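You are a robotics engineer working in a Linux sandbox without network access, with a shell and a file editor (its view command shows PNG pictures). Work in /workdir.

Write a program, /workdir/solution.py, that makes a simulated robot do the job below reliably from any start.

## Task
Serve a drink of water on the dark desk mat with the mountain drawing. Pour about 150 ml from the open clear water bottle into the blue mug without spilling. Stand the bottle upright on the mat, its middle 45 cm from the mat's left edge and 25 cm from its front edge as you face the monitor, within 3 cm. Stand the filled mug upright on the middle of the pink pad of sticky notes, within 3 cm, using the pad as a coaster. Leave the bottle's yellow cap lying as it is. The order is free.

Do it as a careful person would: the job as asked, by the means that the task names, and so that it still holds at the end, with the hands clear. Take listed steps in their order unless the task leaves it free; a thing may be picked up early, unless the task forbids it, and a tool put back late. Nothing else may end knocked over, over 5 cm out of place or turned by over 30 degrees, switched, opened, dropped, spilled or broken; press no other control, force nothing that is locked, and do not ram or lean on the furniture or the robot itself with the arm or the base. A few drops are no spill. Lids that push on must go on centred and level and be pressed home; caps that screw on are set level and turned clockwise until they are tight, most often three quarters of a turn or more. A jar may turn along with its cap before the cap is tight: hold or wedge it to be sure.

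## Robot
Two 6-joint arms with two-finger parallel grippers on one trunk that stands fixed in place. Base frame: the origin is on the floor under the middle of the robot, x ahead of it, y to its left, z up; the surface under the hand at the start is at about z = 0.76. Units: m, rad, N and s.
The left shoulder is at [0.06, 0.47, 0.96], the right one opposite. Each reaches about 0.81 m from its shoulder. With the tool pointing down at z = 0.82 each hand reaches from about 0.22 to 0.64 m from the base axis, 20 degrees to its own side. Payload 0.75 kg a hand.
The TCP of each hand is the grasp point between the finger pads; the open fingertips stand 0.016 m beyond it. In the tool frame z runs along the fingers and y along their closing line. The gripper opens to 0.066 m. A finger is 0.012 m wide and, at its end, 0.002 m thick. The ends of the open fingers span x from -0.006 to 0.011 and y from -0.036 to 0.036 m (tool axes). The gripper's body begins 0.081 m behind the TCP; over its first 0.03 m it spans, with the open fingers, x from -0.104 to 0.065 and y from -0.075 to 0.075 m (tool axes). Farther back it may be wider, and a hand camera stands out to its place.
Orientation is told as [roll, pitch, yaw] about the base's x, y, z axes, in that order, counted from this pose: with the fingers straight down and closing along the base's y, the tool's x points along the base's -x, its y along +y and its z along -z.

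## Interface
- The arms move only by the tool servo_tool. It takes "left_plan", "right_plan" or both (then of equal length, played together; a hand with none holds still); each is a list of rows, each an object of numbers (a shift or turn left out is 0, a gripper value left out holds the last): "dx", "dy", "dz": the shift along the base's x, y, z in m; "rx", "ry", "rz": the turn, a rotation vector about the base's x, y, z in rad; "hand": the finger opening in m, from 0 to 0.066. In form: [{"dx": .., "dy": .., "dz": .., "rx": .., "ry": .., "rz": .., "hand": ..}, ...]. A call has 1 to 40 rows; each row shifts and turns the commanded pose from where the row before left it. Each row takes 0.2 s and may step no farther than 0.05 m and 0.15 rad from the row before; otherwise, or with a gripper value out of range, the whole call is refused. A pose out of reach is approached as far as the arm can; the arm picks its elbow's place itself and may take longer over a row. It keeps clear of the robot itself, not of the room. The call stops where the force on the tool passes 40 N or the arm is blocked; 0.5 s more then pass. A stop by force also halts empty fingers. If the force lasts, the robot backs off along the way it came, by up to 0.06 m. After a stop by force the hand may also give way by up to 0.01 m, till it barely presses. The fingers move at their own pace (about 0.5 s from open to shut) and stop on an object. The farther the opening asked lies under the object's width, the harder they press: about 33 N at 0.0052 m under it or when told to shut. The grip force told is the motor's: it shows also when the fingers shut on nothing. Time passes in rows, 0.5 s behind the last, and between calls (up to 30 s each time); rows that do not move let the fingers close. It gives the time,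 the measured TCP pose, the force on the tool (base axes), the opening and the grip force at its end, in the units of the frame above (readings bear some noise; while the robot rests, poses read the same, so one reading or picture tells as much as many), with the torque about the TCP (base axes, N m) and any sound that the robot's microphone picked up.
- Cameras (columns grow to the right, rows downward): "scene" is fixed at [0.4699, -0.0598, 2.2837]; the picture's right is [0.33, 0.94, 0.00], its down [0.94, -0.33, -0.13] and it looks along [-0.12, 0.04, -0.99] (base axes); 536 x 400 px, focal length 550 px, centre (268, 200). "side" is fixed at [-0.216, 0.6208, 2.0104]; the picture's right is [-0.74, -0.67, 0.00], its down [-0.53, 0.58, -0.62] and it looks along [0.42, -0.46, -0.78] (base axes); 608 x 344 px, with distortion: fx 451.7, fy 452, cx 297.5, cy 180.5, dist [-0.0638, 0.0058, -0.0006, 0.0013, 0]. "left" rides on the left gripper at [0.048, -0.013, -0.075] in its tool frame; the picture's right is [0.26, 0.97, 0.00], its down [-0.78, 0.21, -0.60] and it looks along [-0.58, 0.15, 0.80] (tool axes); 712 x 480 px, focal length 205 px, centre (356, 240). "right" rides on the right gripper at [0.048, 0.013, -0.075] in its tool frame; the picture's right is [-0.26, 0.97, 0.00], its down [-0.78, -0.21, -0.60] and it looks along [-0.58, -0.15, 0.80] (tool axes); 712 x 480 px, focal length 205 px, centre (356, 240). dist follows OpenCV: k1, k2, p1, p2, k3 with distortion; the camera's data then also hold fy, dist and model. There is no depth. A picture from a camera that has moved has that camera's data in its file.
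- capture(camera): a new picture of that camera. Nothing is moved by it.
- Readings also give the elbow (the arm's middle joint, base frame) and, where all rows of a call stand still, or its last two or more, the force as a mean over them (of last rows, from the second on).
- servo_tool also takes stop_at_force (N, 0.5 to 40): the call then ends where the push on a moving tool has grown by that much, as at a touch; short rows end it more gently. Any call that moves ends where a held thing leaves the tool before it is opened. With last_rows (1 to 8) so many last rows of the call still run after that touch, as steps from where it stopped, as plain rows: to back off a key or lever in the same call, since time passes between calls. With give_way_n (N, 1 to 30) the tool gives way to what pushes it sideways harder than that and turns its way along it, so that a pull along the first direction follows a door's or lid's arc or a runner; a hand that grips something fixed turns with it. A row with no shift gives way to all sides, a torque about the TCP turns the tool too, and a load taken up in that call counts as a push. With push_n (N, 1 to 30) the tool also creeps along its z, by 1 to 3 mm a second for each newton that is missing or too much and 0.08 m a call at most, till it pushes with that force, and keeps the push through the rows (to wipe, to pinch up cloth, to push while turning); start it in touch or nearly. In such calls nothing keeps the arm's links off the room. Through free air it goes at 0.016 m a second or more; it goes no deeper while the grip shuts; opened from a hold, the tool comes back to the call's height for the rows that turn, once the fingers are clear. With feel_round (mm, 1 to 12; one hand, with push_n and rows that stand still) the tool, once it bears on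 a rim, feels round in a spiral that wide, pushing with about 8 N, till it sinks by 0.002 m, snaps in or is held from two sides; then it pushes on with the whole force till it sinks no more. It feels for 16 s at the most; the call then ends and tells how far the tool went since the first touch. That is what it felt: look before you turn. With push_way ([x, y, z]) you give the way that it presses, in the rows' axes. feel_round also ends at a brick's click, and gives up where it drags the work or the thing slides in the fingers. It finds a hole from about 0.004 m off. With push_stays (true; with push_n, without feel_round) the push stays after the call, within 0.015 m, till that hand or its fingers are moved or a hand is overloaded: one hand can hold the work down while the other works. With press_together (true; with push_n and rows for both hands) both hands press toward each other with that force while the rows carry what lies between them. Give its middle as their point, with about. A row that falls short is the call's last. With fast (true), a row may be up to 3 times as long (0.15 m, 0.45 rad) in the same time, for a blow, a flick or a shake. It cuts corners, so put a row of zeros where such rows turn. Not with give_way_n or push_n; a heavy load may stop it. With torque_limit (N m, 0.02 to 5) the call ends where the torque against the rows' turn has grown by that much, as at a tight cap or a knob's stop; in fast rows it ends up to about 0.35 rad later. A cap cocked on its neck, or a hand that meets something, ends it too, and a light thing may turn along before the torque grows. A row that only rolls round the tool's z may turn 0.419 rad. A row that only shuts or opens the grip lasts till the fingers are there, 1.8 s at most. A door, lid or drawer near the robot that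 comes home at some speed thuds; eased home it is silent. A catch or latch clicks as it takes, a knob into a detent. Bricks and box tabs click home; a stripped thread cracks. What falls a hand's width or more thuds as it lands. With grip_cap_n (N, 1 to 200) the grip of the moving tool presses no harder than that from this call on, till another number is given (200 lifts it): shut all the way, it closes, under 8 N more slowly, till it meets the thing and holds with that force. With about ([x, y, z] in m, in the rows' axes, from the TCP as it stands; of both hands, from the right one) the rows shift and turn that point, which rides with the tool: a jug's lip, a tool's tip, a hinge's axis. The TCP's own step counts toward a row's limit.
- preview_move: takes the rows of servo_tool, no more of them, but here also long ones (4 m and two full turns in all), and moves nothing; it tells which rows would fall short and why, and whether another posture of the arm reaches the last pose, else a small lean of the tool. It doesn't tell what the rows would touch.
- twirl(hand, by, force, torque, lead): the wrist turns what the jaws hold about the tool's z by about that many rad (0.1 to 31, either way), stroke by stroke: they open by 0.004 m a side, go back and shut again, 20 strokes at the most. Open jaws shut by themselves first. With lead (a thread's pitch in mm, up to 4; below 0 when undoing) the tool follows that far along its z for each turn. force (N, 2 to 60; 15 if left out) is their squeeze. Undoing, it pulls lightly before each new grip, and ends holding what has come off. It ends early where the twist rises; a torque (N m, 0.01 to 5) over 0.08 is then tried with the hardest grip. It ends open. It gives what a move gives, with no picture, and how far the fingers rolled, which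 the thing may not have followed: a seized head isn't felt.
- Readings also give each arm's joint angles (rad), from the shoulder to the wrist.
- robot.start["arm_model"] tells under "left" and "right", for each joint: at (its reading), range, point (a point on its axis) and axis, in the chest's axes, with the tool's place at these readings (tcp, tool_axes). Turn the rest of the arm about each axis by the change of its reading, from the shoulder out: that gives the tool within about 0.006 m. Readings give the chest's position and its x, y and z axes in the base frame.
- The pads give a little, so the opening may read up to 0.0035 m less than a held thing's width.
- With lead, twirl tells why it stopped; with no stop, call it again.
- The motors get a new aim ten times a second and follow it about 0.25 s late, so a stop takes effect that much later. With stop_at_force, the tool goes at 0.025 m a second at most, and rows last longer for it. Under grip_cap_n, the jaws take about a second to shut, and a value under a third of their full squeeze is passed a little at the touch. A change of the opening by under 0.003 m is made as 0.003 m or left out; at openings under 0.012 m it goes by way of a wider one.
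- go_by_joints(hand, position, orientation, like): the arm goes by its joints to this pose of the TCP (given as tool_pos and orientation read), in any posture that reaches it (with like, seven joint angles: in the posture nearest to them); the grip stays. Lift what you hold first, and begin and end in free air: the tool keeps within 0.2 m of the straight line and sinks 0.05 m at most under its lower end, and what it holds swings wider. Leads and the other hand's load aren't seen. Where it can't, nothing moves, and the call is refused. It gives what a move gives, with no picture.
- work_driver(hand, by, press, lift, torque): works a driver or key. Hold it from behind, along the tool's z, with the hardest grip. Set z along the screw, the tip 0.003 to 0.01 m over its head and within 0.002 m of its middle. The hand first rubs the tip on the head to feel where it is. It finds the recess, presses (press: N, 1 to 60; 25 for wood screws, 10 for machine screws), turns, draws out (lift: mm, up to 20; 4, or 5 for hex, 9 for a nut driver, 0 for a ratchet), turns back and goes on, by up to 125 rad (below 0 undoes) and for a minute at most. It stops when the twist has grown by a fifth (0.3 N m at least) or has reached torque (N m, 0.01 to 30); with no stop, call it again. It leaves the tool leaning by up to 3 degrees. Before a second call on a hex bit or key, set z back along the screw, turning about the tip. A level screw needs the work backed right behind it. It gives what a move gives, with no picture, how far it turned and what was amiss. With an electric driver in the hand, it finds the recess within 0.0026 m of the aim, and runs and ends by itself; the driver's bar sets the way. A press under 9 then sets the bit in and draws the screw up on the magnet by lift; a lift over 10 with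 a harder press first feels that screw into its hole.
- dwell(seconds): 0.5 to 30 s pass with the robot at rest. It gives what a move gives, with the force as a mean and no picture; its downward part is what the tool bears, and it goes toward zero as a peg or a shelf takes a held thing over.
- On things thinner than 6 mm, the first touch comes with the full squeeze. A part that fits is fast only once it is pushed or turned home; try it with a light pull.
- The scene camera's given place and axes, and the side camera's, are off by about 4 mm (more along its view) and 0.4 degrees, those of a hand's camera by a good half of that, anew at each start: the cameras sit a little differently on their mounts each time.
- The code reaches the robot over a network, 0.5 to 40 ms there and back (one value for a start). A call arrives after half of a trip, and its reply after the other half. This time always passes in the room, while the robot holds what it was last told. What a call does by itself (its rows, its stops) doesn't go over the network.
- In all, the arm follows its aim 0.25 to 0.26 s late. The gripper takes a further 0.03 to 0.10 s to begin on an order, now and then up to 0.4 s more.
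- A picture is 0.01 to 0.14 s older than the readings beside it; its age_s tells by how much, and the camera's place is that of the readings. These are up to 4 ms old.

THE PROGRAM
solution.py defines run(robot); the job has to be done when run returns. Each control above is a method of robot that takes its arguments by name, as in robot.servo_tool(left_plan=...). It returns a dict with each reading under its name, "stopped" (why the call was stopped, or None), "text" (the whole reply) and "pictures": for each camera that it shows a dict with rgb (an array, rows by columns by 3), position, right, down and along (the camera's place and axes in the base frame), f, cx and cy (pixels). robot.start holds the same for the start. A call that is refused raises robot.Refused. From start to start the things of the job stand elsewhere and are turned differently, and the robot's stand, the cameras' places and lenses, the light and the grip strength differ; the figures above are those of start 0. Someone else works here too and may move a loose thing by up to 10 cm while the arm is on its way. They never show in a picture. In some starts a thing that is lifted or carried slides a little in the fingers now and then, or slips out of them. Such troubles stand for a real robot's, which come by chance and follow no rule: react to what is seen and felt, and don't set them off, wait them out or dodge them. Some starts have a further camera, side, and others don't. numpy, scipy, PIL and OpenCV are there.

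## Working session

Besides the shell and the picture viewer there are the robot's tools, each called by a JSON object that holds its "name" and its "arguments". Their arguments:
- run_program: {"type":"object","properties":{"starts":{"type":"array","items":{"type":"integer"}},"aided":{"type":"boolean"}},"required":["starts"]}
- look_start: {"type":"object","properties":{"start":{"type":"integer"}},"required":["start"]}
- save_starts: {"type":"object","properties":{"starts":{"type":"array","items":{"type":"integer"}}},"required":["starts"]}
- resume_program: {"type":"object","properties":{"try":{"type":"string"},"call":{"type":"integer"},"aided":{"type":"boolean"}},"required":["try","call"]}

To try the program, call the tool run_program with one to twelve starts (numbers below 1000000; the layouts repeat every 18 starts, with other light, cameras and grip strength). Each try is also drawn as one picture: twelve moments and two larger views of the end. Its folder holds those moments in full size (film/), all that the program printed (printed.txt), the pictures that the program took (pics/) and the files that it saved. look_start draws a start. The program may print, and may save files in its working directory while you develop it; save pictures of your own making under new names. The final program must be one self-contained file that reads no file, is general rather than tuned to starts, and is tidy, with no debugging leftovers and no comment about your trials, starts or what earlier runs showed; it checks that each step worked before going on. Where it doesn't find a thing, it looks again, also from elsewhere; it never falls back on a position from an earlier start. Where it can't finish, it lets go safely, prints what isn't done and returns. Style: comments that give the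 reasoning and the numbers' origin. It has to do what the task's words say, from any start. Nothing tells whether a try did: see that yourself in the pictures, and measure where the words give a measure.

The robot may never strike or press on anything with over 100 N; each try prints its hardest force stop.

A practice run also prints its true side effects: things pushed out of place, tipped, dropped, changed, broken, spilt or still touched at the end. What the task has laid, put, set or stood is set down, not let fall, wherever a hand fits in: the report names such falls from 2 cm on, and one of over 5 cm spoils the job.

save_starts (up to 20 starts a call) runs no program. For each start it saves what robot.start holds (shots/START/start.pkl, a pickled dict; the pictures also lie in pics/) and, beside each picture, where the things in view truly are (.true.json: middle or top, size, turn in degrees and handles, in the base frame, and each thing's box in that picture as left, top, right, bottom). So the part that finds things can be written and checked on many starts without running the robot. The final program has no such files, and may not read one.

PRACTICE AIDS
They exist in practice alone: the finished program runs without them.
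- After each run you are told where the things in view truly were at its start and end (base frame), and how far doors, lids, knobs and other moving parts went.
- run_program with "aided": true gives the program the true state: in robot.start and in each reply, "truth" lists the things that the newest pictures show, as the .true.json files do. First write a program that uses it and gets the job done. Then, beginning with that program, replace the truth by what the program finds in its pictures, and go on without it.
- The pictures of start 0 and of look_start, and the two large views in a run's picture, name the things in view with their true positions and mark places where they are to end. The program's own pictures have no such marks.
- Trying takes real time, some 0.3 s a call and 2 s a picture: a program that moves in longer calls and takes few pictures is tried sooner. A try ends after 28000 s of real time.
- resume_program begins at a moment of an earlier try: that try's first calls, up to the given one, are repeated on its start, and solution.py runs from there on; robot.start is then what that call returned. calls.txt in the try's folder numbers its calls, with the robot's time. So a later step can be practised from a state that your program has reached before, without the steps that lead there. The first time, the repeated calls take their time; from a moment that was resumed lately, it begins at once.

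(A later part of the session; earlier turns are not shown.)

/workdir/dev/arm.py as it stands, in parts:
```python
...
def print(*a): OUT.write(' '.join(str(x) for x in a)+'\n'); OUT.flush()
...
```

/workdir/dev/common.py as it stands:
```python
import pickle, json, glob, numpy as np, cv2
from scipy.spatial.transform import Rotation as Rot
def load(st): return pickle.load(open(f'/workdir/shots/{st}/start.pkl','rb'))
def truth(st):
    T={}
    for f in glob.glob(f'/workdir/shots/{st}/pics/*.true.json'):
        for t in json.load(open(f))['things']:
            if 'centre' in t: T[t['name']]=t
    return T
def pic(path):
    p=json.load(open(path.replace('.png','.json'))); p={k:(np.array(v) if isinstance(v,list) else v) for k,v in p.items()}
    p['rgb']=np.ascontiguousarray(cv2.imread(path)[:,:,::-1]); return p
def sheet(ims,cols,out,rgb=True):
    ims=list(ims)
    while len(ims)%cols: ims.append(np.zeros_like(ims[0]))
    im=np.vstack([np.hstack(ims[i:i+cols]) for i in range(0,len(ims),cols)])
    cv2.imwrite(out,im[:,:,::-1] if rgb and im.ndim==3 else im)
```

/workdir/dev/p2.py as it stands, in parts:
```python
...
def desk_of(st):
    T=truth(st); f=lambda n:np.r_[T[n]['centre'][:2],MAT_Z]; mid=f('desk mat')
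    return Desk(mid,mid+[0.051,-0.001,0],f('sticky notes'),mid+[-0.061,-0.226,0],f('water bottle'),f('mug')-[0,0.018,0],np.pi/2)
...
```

View /workdir/runs/005_start0/film.png

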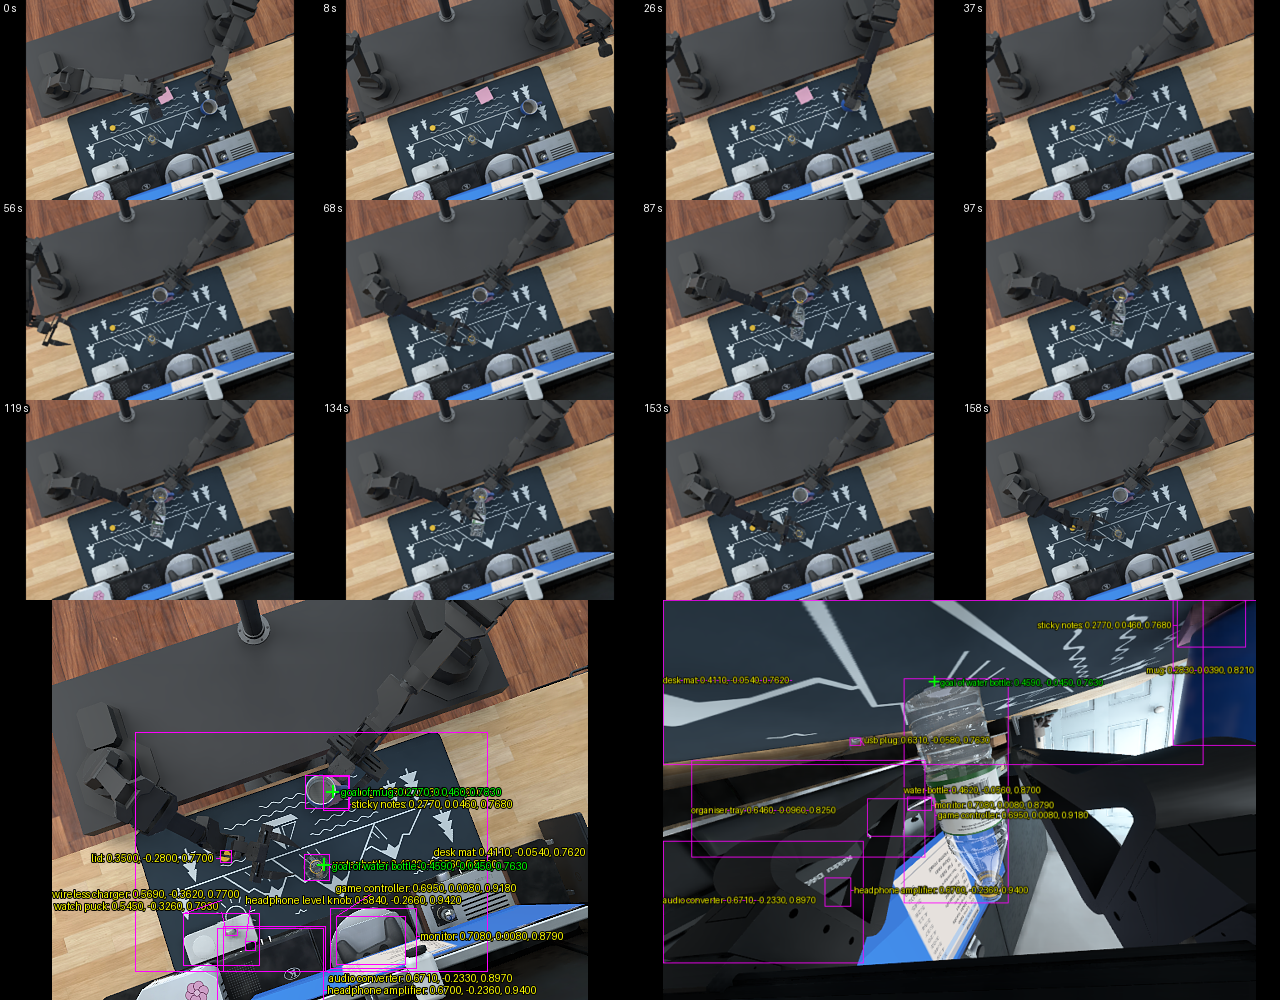

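View /workdir/start0/pics/000_scene.png

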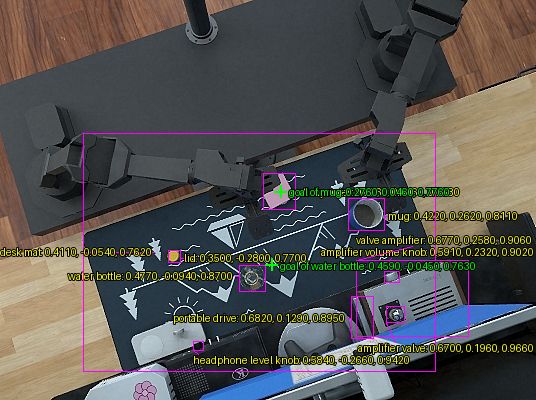

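```bash
cd /workdir/dev; sed -i "s/T=truth(st); f=lambda n:np.r_\[T\[n\]\['centre'\]\[:2\],MAT_Z\]; mid=f('desk mat')/T=truth(st); T.setdefault('desk mat',dict(centre=[0.411,0.045,0])); f=lambda n:np.r_[T[n]['centre'][:2],MAT_Z]; mid=f('desk mat')/" p2.py; cat ../src/p1_vision.py ../src/p2_plan.py > lib.py; python p2.py; cat ../runs/005_start0/printed.txt | tail -30; cat ../runs/005_start0/out.txt | cut -c1-200 | head -150
```

```text
0 mug [0.42 0.24] pad [0.28 0.05] bot [ 0.48 -0.09] goal [ 0.46 -0.06]  carry[left p90 az-62 ->pad h89 m34] pour[g42 az67 s46 w-25 m35] 0.1s
1 mug [0.42 0.04] pad [0.27 0.  ] bot [ 0.47 -0.09] goal [ 0.46 -0.06]  carry[left p90 az-110 ->pad h74 m30] pour[g43 az66 s46 w-25 m35] 0.2s
2 mug [0.47 0.07] pad [0.36 0.04] bot [ 0.47 -0.08] goal [ 0.51 -0.01]  carry[left p76 az-44 ->pad h79 m27] pour[g43 az60 s51 w-25 m35] 0.2s
3 mug [0.42 0.1 ] pad [ 0.31 -0.1 ] bot [ 0.45 -0.28] goal [ 0.46 -0.16]  carry[left p62 az-61 ->pad h84 m19] pour[g60 az56 s48 w-25 m35] 0.2s
4 mug [0.4  0.19] pad [ 0.35 -0.08] bot [ 0.33 -0.18] goal [ 0.46 -0.06]  carry[left p62 az-70 ->pad h98 m13] pour[g77 az34 s96 w-25 m33] 0.2s
5 mug [0.43 0.02] pad [ 0.27 -0.09] bot [ 0.45 -0.25] goal [ 0.46 -0.15]  carry[left p62 az-65 ->pad h86 m20] pour[g10 az61 s38 w-25 m35] 0.2s
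6 mug [0.41 0.19] pad [ 0.26 -0.09] bot [ 0.48 -0.16] goal [ 0.46 -0.06]  carry[left p76 az-69 ->pad h104 m22] pour[g31 az63 s56 w-25 m35] 0.2s
7 mug [0.33 0.14] pad [ 0.3  -0.01] bot [ 0.51 -0.11] goal [0.46 0.04]  carry[left p90 az-81 ->pad h92 m33] pour[g39 az63 s77 w-25 m35] 0.2s
8 mug [0.45 0.05] pad [ 0.37 -0.22] bot [ 0.42 -0.34] goal [ 0.46 -0.2 ]  carry[left p76 az-47 ->[0.27 0.04] h103 m26] pour[g70 az67 s18 w-25 m29] carry[right p90 az82 ->pad h105 m17] 1.7s
9 mug [0.49 0.05] pad [ 0.25 -0.19] bot [ 0.41 -0.17] goal [ 0.46 -0.11]  carry[left p62 az-44 ->[0.31 0.01] h87 m20] pour[g60 az63 s42 w-25 m29] carry[right p90 az48 ->pad h96 m23] 0.4s
10 mug [0.3  0.18] pad [ 0.36 -0.09] bot [ 0.48 -0.21] goal [ 0.46 -0.06]  carry[left p90 az-51 ->[0.31 0.02] h80 m34] pour[g32 az98 s46 w-25 m24] carry[right p90 az93 ->pad h83 m27] 0.4s
11 mug [0.42 0.34] pad [ 0.29 -0.09] bot [0.48 0.02] goal [0.46 0.04]  carry[left p62 az-64 ->pad h86 m18] pour[g69 az59 s82 w-25 m35] 0.1s
12 mug [0.35 0.2 ] pad [ 0.31 -0.07] bot [ 0.31 -0.16] goal [ 0.46 -0.06]  pour[g87 az46 s46 w-25 m20] carry[left p76 az-88 ->pad h83 m25] 0.2s
13 mug [0.33 0.08] pad [ 0.28 -0.1 ] bot [ 0.31 -0.28] goal [ 0.46 -0.15]  carry[left p62 az-85 ->pad h91 m19] pour[g83 az60 s38 w-25 m35] 0.2s
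14 mug [0.44 0.12] pad [0.35 0.  ] bot [ 0.5 -0.2] goal [ 0.51 -0.1 ]  carry[left p90 az-102 ->pad h90 m31] pour[g31 az58 s39 w-25 m35] 0.2s
15 mug [0.45 0.07] pad [ 0.33 -0.27] bot [ 0.45 -0.32] goal [ 0.46 -0.2 ]  carry[left p90 az-106 ->[0.31 0.04] h91 m31] pour[g-4 az64 s18 w-25 m29] carry[right p90 az-11 ->pad h94 m31] 0.4s
16 mug [0.42 0.03] pad [ 0.29 -0.23] bot [ 0.41 -0.29] goal [ 0.46 -0.21]  pour[g57 az24 s18 w-25 m26] carry[right p62 az69 ->pad h98 m18] 0.2s
17 mug [0.41 0.18] pad [ 0.26 -0.01] bot [ 0.35 -0.19] goal [ 0.46 -0.06]  carry[left p90 az-69 ->pad h91 m32] pour[g69 az67 s46 w-25 m35] 0.2s
look left park 58 [-6.6 12.   2.6] [ 5.7 -0.9  0.2] [-0.438, -0.531, 0.0, 2.053, 0.014, 1.625, -0.438]
look right park 163 [2.  1.1 8. ] [1.4 1.9 2.1] [-0.435, -0.543, 0.0, 2.042, 0.019, 1.656, -0.438]
look left overmug 182 [-5.4 -2.8  1.2] [ 1.9 -3.9 -1.4] [0.518, 0.038, 0.0, 2.046, 0.356, 0.663, -0.527]
look left overmug2 140 [-5.5 -6.5  1.4] [ 1.6 -4.  -2.4] [0.51, 0.113, 0.0, 2.135, 0.37, 0.483, -0.518]
look left inmug 97 [-6.3 -6.8  0.8] [ 1.5 -3.9 -2.7] [0.51, 0.202, 0.0, 2.175, 0.456, 0.37, -0.613]
{'centre': [0.422, 0.262, 0.811], 'tilt': 0, 'yaw': 90.0}
0.0042 32.8
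look left gripmug 140 [-6.5 -7.   0.8] [ 1.6 -3.9 -2.7] [0.508, 0.202, 0.0, 2.176, 0.464, 0.365, -0.616]
{'centre': [0.418, 0.275, 0.812], 'tilt': 6, 'yaw': 112.0}
look left liftmug 182 [-6.  -6.   1.1] [ 1.7 -4.  -2.5] [0.506, 0.126, 0.0, 2.143, 0.367, 0.475, -0.511]
{'centre': [0.421, 0.274, 0.834], 'tilt': 9, 'yaw': 110.0} 0.0038 32.9
look left overpad 70 [-13.4 -14.6   4.9] [-2.2 -3.4 -2.9] [1.154, 0.244, 0.0, 1.913, -0.059, 0.489, 0.218]
{'centre': [0.278, 0.049, 0.853], 'tilt': 13, 'yaw': 95.0}
down [ 0.0014 -0.0038  0.0124] [0.4, -1.9, 3.9]
down [ 0.0017 -0.0047  0.011 ] [0.8, -2.7, 6.4]
down [ 0.002  -0.0051  0.0107] [1.8, -3.7, 8.7]
down [ 0.0021 -0.0054  0.0106] [1.2, -3.4, 10.8]
down [ 0.0019 -0.0061  0.01  ] [0.4, -2.2, 13.2]
down [ 0.0022 -0.0075  0.0093] [0.7, -1.7, 14.6]
down [ 0.0026 -0.0088  0.0086] [-1.4, -1.1, 14.6]
down [ 0.0033 -0.0103  0.0076] [0.3, -4.1, 16.9]
down [ 0.0037 -0.0114  0.0072] [-0.8, -1.6, 18.2]
look left set 48 [-16.2 -16.    4.2] [-2.1 -3.  -3.4] [1.155, 0.335, 0.0, 1.908, -0.087, 0.412, 0.223]
{'centre': [0.281, 0.045, 0.822], 'tilt': 8, 'yaw': 94.0}
open [ 0.0001 -0.0096 -0.0057]
look left released 118 [-12.  -14.8   4.1] [-1.9 -3.6 -2.8] [1.15, 0.267, 0.0, 1.85, -0.061, 0.62, 0.194]
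{'centre': [0.282, 0.037, 0.821], 'tilt': 0, 'yaw': 76.0}
look left empty 195 [ -7.9 -12.7   4.5] [-1.2 -4.1 -2. ] [1.021, 0.052, 0.0, 1.915, 0.037, 0.716, 0.005]
look right far 108 [ 4.6 -9.5 -4.7] [-2.8 -0.   0.2] [0.569, 0.209, 0.0, 2.545, -0.333, -0.89, 0.103]
look right back0.09 78 [ 5.8 -7.4 -6.6] [-2.7 -0.2  0. ] [0.623, 0.48, 0.0, 2.316, -0.321, -0.969, 0.15]
   err [ 0.3594  3.7883 -6.5969] {'centre': [0.477, -0.094, 0.87], 'tilt': 0, 'yaw': -170.0}
look right back0.05 55 [ 6.  -7.3 -6.5] [-2.7 -0.  -0.1] [0.651, 0.548, 0.0, 2.178, -0.305, -0.904, 0.159]
   err [-1.0856  1.1555 -1.0275] {'centre': [0.477, -0.094, 0.87], 'tilt': 0, 'yaw': -170.0}
look right back0.03 47 [ 5.9 -7.2 -6.5] [-2.8 -0.  -0.1] [0.663, 0.581, 0.0, 2.096, -0.293, -0.852, 0.162]
   err [ 0.3347  0.6124 -2.5594] {'centre': [0.477, -0.094, 0.87], 'tilt': 0, 'yaw': -170.0}
look right back0.015 FAILED 6
   err [-0.4793  1.5156 -0.3594] {'centre': [0.477, -0.094, 0.87], 'tilt': 0, 'yaw': -170.0}
look right back0 FAILED 9
   err [ 0.8068  0.4188 -1.0594] {'centre': [0.477, -0.094, 0.87], 'tilt': 0, 'yaw': -170.0}
0.0552 32.4
look right shut FAILED 6
{'centre': [0.477, -0.094, 0.87], 'tilt': 0, 'yaw': -170.0}
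look right lift FAILED 3
{'centre': [0.477, -0.095, 0.904], 'tilt': 2, 'yaw': -170.0}
look right H0 32 [ 5.9 -6.6 -7.4] [-2.8 -0.5  0. ] [0.853, 0.503, 0.0, 2.035, -0.243, -0.728, 0.166]
look right H62 76 [ 5.6 -5.9 -7.5] [-2.7  0.4  0.5] [0.949, 0.506, 0.0, 2.047, 0.148, -0.859, -1.14]
{'centre': [0.393, -0.031, 0.92], 'tilt': 60, 'yaw': -138.0}
look right H68 54 [ 5.2 -4.2 -8.4] [-2.9  0.6  0.4] [1.051, 0.67, 0.0, 2.016, 0.368, -1.077, -1.332]
{'centre': [0.377, -0.022, 0.874], 'tilt': 68, 'yaw': -139.0}
71 92.0 {'centre': [0.376, -0.021, 0.875], 'tilt': 70, 'yaw': -136.0} [-1.9478  4.7135 -0.69  ] [0.1175 0.1775 0.4094]
74 93.2 {'centre': [0.377, -0.022, 0.875], 'tilt': 73, 'yaw': -134.0} [-2.3818  4.7221 -1.7204] [0.4443 0.3371 0.5599]
77 94.4 {'centre': [0.377, -0.021, 0.876], 'tilt': 76, 'yaw': -131.0} [-3.0333  5.4542 -2.2121] [-0.0207  0.3683  0.8942]
80 101.7 {'centre': [0.379, -0.022, 0.876], 'tilt': 79, 'yaw': -128.0} [-1.8     5.3083 -5.4476] [-0.0098  0.8081  1.1586]
83 109.0 {'centre': [0.38, -0.021, 0.877], 'tilt': 81, 'yaw': -126.0} [ -0.7803   5.6834 -10.7093] [0.1793 1.4634 1.1486]
86 116.3 {'centre': [0.38, -0.021, 0.881], 'tilt': 83, 'yaw': -125.0} [ -0.2734   5.4791 -12.1794] [1.1285 1.9578 1.1965]
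89 123.5 {'centre': [0.38, -0.021, 0.887], 'tilt': 87, 'yaw': -121.0} [ -0.5793   5.5953 -12.2402] [0.7074 1.8571 1.6655]
92 130.8 {'centre': [0.379, -0.021, 0.891], 'tilt': 90, 'yaw': -119.0} [ -0.2989   5.1326 -13.074 ] [0.8281 1.9884 1.7419]
look right up FAILED 6
look right overgoal 25 [ 5.8 -8.  -5. ] [-2.9 -0.5 -0.3] [0.719, 0.545, 0.0, 1.93, -0.443, -0.714, 0.305]
{'centre': [0.462, -0.061, 0.915], 'tilt': 4, 'yaw': -164.0}
down [0.0009 0.0005 0.0092] [-7.4, -7.6, 5.6]
down [0.0012 0.0007 0.0058] [-9.0, -9.6, 5.6]
down [0.001  0.0009 0.0043] [-5.7, -7.2, 6.5]
down [0.0007 0.0011 0.0014] [-7.2, -8.0, 6.9]
down [0.0014 0.0022 0.0011] [-9.0, -9.7, 8.5]
down [0.0016 0.0032 0.0006] [-8.7, -8.1, 8.7]
down [0.0015 0.0036 0.0004] [-9.2, -8.2, 10.9]
down [0.002  0.0041 0.0005] [-10.9, -10.2, 13.5]
down [0.0028 0.0054 0.0007] [-10.2, -9.2, 15.0]
look right set 29 [  3.2 -10.6  -4. ] [-3.3 -0.8 -1. ] [0.726, 0.686, 0.0, 1.874, -0.414, -0.792, 0.26]
{'centre': [0.466, -0.049, 0.87], 'tilt': 1, 'yaw': -163.0}
open [-0.0005  0.0011 -0.0088]
look right open FAILED 4
{'centre': [0.464, -0.051, 0.87], 'tilt': 0, 'yaw': -163.0}
look right away 56 [ 7.  -7.7 -6.9] [-2.7 -0.5 -0.1] [0.661, 0.62, 0.0, 2.175, -0.433, -0.977, 0.188]
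{'centre': [0.462, -0.056, 0.87], 'tilt': 0, 'yaw': -177.0}
```

```bash
cd /workdir/dev; python - <<'E'
from common import *
from lib import *
np.set_printoptions(precision=3,suppress=True,linewidth=200)
for st in range(18):
    s=load(st); print(st,{k:(v['rgb'].shape[1::-1],round(v['f']),'D' if v.get('dist') is not None else '') for k,v in s['pictures'].items()},np.array(s['pictures']['scene']['position']),s['left_tool_pos'],s['right_tool_pos'])
print(list(s.keys())); print(s['pictures']['scene'].keys())
L=pickle.load(open('../runs/005_start0/log.pkl','rb'))
e=[e for e in L if e['cam']=='move'][5]; print(e['r'].keys()); print(e['r']['text'])
E
head -20 ../runs/005_start0/calls.txt; ls ../runs/005_start0 ../runs/005_start0/pics | head -30; cat ../runs/005_start0/printed.txt; ls -la --time-style=full-iso ../runs/005_start0/pics | sed -n '4,8p;$p'
```

```text
0 {'scene': ((536, 400), 550, ''), 'right': ((712, 480), 205, ''), 'left': ((712, 480), 205, ''), 'side': ((608, 344), 452, 'D')} [ 0.47  -0.06   2.284] [0.3422, 0.2409, 1.0647] [0.2876, -0.0392, 1.0631]
1 {'scene': ((536, 400), 550, ''), 'right': ((712, 480), 205, ''), 'left': ((712, 480), 205, ''), 'side': ((608, 344), 452, 'D')} [ 0.413 -0.049  1.94 ] [0.3231, 0.1466, 1.0645] [0.2733, -0.0963, 1.0948]
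2 {'scene': ((536, 400), 550, ''), 'right': ((712, 480), 205, ''), 'left': ((712, 480), 205, ''), 'side': ((608, 344), 416, 'D')} [ 0.452 -0.076  2.286] [0.3072, 0.1775, 1.0645] [0.3225, -0.147, 1.0642]
3 {'scene': ((536, 400), 485, ''), 'right': ((712, 480), 205, ''), 'left': ((712, 480), 205, ''), 'side': ((608, 344), 350, 'D')} [ 0.413 -0.192  1.93 ] [0.2807, 0.075, 1.0881] [0.3101, -0.1712, 1.112]
4 {'scene': ((536, 400), 527, ''), 'right': ((712, 480), 205, ''), 'left': ((712, 480), 205, ''), 'side': ((608, 344), 452, 'D')} [0.337 0.203 1.907] [0.3172, 0.1579, 1.0644] [0.2614, -0.1261, 1.1121]
5 {'scene': ((536, 400), 550, ''), 'right': ((712, 480), 205, ''), 'left': ((712, 480), 205, ''), 'side': ((608, 344), 452, 'D')} [ 0.453 -0.188  1.932] [0.2817, 0.0711, 1.0643] [0.3264, -0.2624, 1.1145]
6 {'scene': ((536, 400), 550, ''), 'right': ((712, 480), 205, ''), 'left': ((712, 480), 205, ''), 'side': ((608, 344), 324, 'D')} [0.41  0.143 1.924] [0.3597, 0.2132, 1.0647] [0.3207, -0.1501, 1.0647]
7 {'scene': ((536, 400), 454, ''), 'right': ((712, 480), 205, ''), 'left': ((712, 480), 205, ''), 'side': ((608, 344), 423, 'D')} [-0.031 -0.062  1.998] [0.292, 0.2013, 1.1033] [0.3543, -0.6852, 1.0534]
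8 {'scene': ((536, 400), 490, ''), 'right': ((712, 480), 205, ''), 'left': ((712, 480), 205, ''), 'side': ((608, 344), 452, 'D')} [0.274 0.111 1.882] [0.2885, 0.0302, 1.0623] [0.3647, -0.3249, 1.1157]
9 {'scene': ((536, 400), 550, ''), 'right': ((712, 480), 205, ''), 'left': ((712, 480), 205, ''), 'side': ((608, 344), 452, 'D')} [ 0.546 -0.159  2.269] [0.2815, 0.0711, 1.0632] [0.2792, -0.2179, 1.125]
10 {'scene': ((536, 400), 450, ''), 'right': ((712, 480), 205, ''), 'left': ((712, 480), 205, ''), 'side': ((608, 344), 408, 'D')} [0.161 0.101 1.923] [0.3145, 0.1636, 1.0638] [0.3128, -0.1669, 1.0652]
11 {'scene': ((536, 400), 470, ''), 'right': ((712, 480), 205, ''), 'left': ((712, 480), 205, ''), 'side': ((608, 344), 452, 'D')} [ 0.39  -0.029  2.017] [0.3163, 0.274, 1.1447] [0.391, -0.6222, 1.0498]
12 {'scene': ((536, 400), 510, ''), 'right': ((712, 480), 205, ''), 'left': ((712, 480), 205, ''), 'side': ((608, 344), 452, 'D')} [0.403 0.295 1.876] [0.2631, 0.1235, 1.0855] [0.2754, -0.0915, 1.1033]
13 {'scene': ((536, 400), 500, ''), 'right': ((712, 480), 205, ''), 'left': ((712, 480), 205, ''), 'side': ((608, 344), 329, 'D')} [ 0.513 -0.187  1.918] [0.2783, 0.0844, 1.0638] [0.2999, -0.188, 1.0885]
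14 {'scene': ((536, 400), 550, ''), 'right': ((712, 480), 205, ''), 'left': ((712, 480), 205, ''), 'side': ((608, 344), 452, 'D')} [ 0.544 -0.184  2.274] [0.2689, 0.1086, 1.0645] [0.262, -0.1251, 1.1082]
15 {'scene': ((536, 400), 550, ''), 'right': ((712, 480), 205, ''), 'left': ((712, 480), 205, ''), 'side': ((608, 344), 452, 'D')} [0.29  0.183 1.86 ] [0.2882, 0.0348, 1.0628] [0.3386, -0.2466, 1.0965]
16 {'scene': ((536, 400), 550, ''), 'right': ((712, 480), 205, ''), 'left': ((712, 480), 205, ''), 'side': ((608, 344), 452, 'D')} [-0.044 -0.397  1.863] [0.2865, 0.0464, 1.0637] [0.4113, -0.3969, 1.0651]
17 {'scene': ((536, 400), 550, ''), 'right': ((712, 480), 205, ''), 'left': ((712, 480), 205, ''), 'side': ((608, 344), 452, 'D')} [ 0.16  -0.229  2.289] [0.3012, 0.1871, 1.1034] [0.2742, -0.0939, 1.1072]
['stopped', 'text', 't', 'left_tool_pos', 'left_orientation', 'left_contact_force', 'left_ft_torque', 'left_gripper_width', 'left_finger_force', 'left_joint angles', 'left_elbow', 'right_tool_pos', 'right_orientation', 'right_contact_force', 'right_ft_torque', 'right_gripper_width', 'right_finger_force', 'right_joint angles', 'right_elbow', 'chest position', 'chest axes', 'pictures', 'arm_model']
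dict_keys(['position', 'right', 'down', 'along', 'f', 'cx', 'cy', 'age_s', 'rgb'])
dict_keys(['stopped', 'text', 't', 'left_tool_pos', 'left_orientation', 'left_contact_force', 'left_ft_torque', 'left_gripper_width', 'left_finger_force', 'left_joint angles', 'left_elbow', 'right_tool_pos', 'right_orientation', 'right_contact_force', 'right_ft_torque', 'right_gripper_width', 'right_finger_force', 'right_joint angles', 'right_elbow', "left joints allow a turn about the tool's z of", 'chest position', 'chest axes'])
t: 17.1
left_tool_pos: [0.4026, 0.2403, 0.8853]
left_orientation: [-0.079, -0.464, -0.725]
left_contact_force: [3.1, -1.3, 6.5]
left_ft_torque: [0.11, 0.41, -0.06]
left_gripper_width: 0.03
left_finger_force: 0.0
left_joint angles: [0.508, 0.113, 0.0, 2.133, 0.379, 0.485, -0.536]
left_elbow: [0.142, 0.425, 1.2509]
right_tool_pos: [0.2373, -0.5493, 1.0717]
right_orientation: [0.021, -0.003, 0.0]
right_contact_force: [-4.3, 3.4, -4.2]
right_ft_torque: [-0.05, 0.08, -0.06]
right_gripper_width: 0.066
right_finger_force: 0.0
right_joint angles: [-0.442, -0.541, 0.0, 2.033, 0.019, 1.656, -0.442]
right_elbow: [-0.034, -0.426, 1.248]
left joints allow a turn about the tool's z of: [2.443, -3.491]
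chest position: [0.0003, 0.0, 0.96]
chest axes: [[1.0, 0.0, 0.0], [0.0, 1.0, 0.0], [0.0, 0.0, 1.0]]
1 3.4 s servo_tool
2 8.1 s servo_tool
3 8.1 s capture
4 8.2 s capture
5 8.8 s capture
6 13.2 s servo_tool
7 13.3 s capture
8 15.3 s servo_tool
9 16.2 s servo_tool
10 17.1 s servo_tool
11 17.8 s servo_tool
12 17.8 s capture
13 20.1 s servo_tool
14 20.8 s servo_tool
15 21.5 s servo_tool
16 21.6 s capture
17 23.5 s servo_tool
18 23.5 s capture
19 25.8 s servo_tool
20 26.9 s servo_tool
../runs/005_start0:
calls.txt
film
film.png
log.pkl
out.txt
pics
printed.txt
solution.py

../runs/005_start0/pics:
000_left.json
000_left.png
000_right.json
000_right.png
000_scene.json
000_scene.png
000_side.json
000_side.png
004_scene.json
004_scene.png
005_left.json
005_left.png
006_right.json
006_right.png
009_left.json
009_left.png
014_left.json
014_left.png
019_left.json
-rw-r--r-- 1 agent agent    196 1970-01-01 00:00:00.000000000 +0000 000_left.json
-rw-r--r-- 1 agent agent 533193 1970-01-01 00:00:00.000000000 +0000 000_left.png
-rw-r--r-- 1 agent agent    201 1970-01-01 00:00:00.000000000 +0000 000_right.json
-rw-r--r-- 1 agent agent 413521 1970-01-01 00:00:00.000000000 +0000 000_right.png
-rw-r--r-- 1 agent agent    196 1970-01-01 00:00:00.000000000 +0000 000_scene.json
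-rw-r--r-- 1 agent agent 361837 1970-01-01 00:00:00.000000000 +0000 176_scene.png
```

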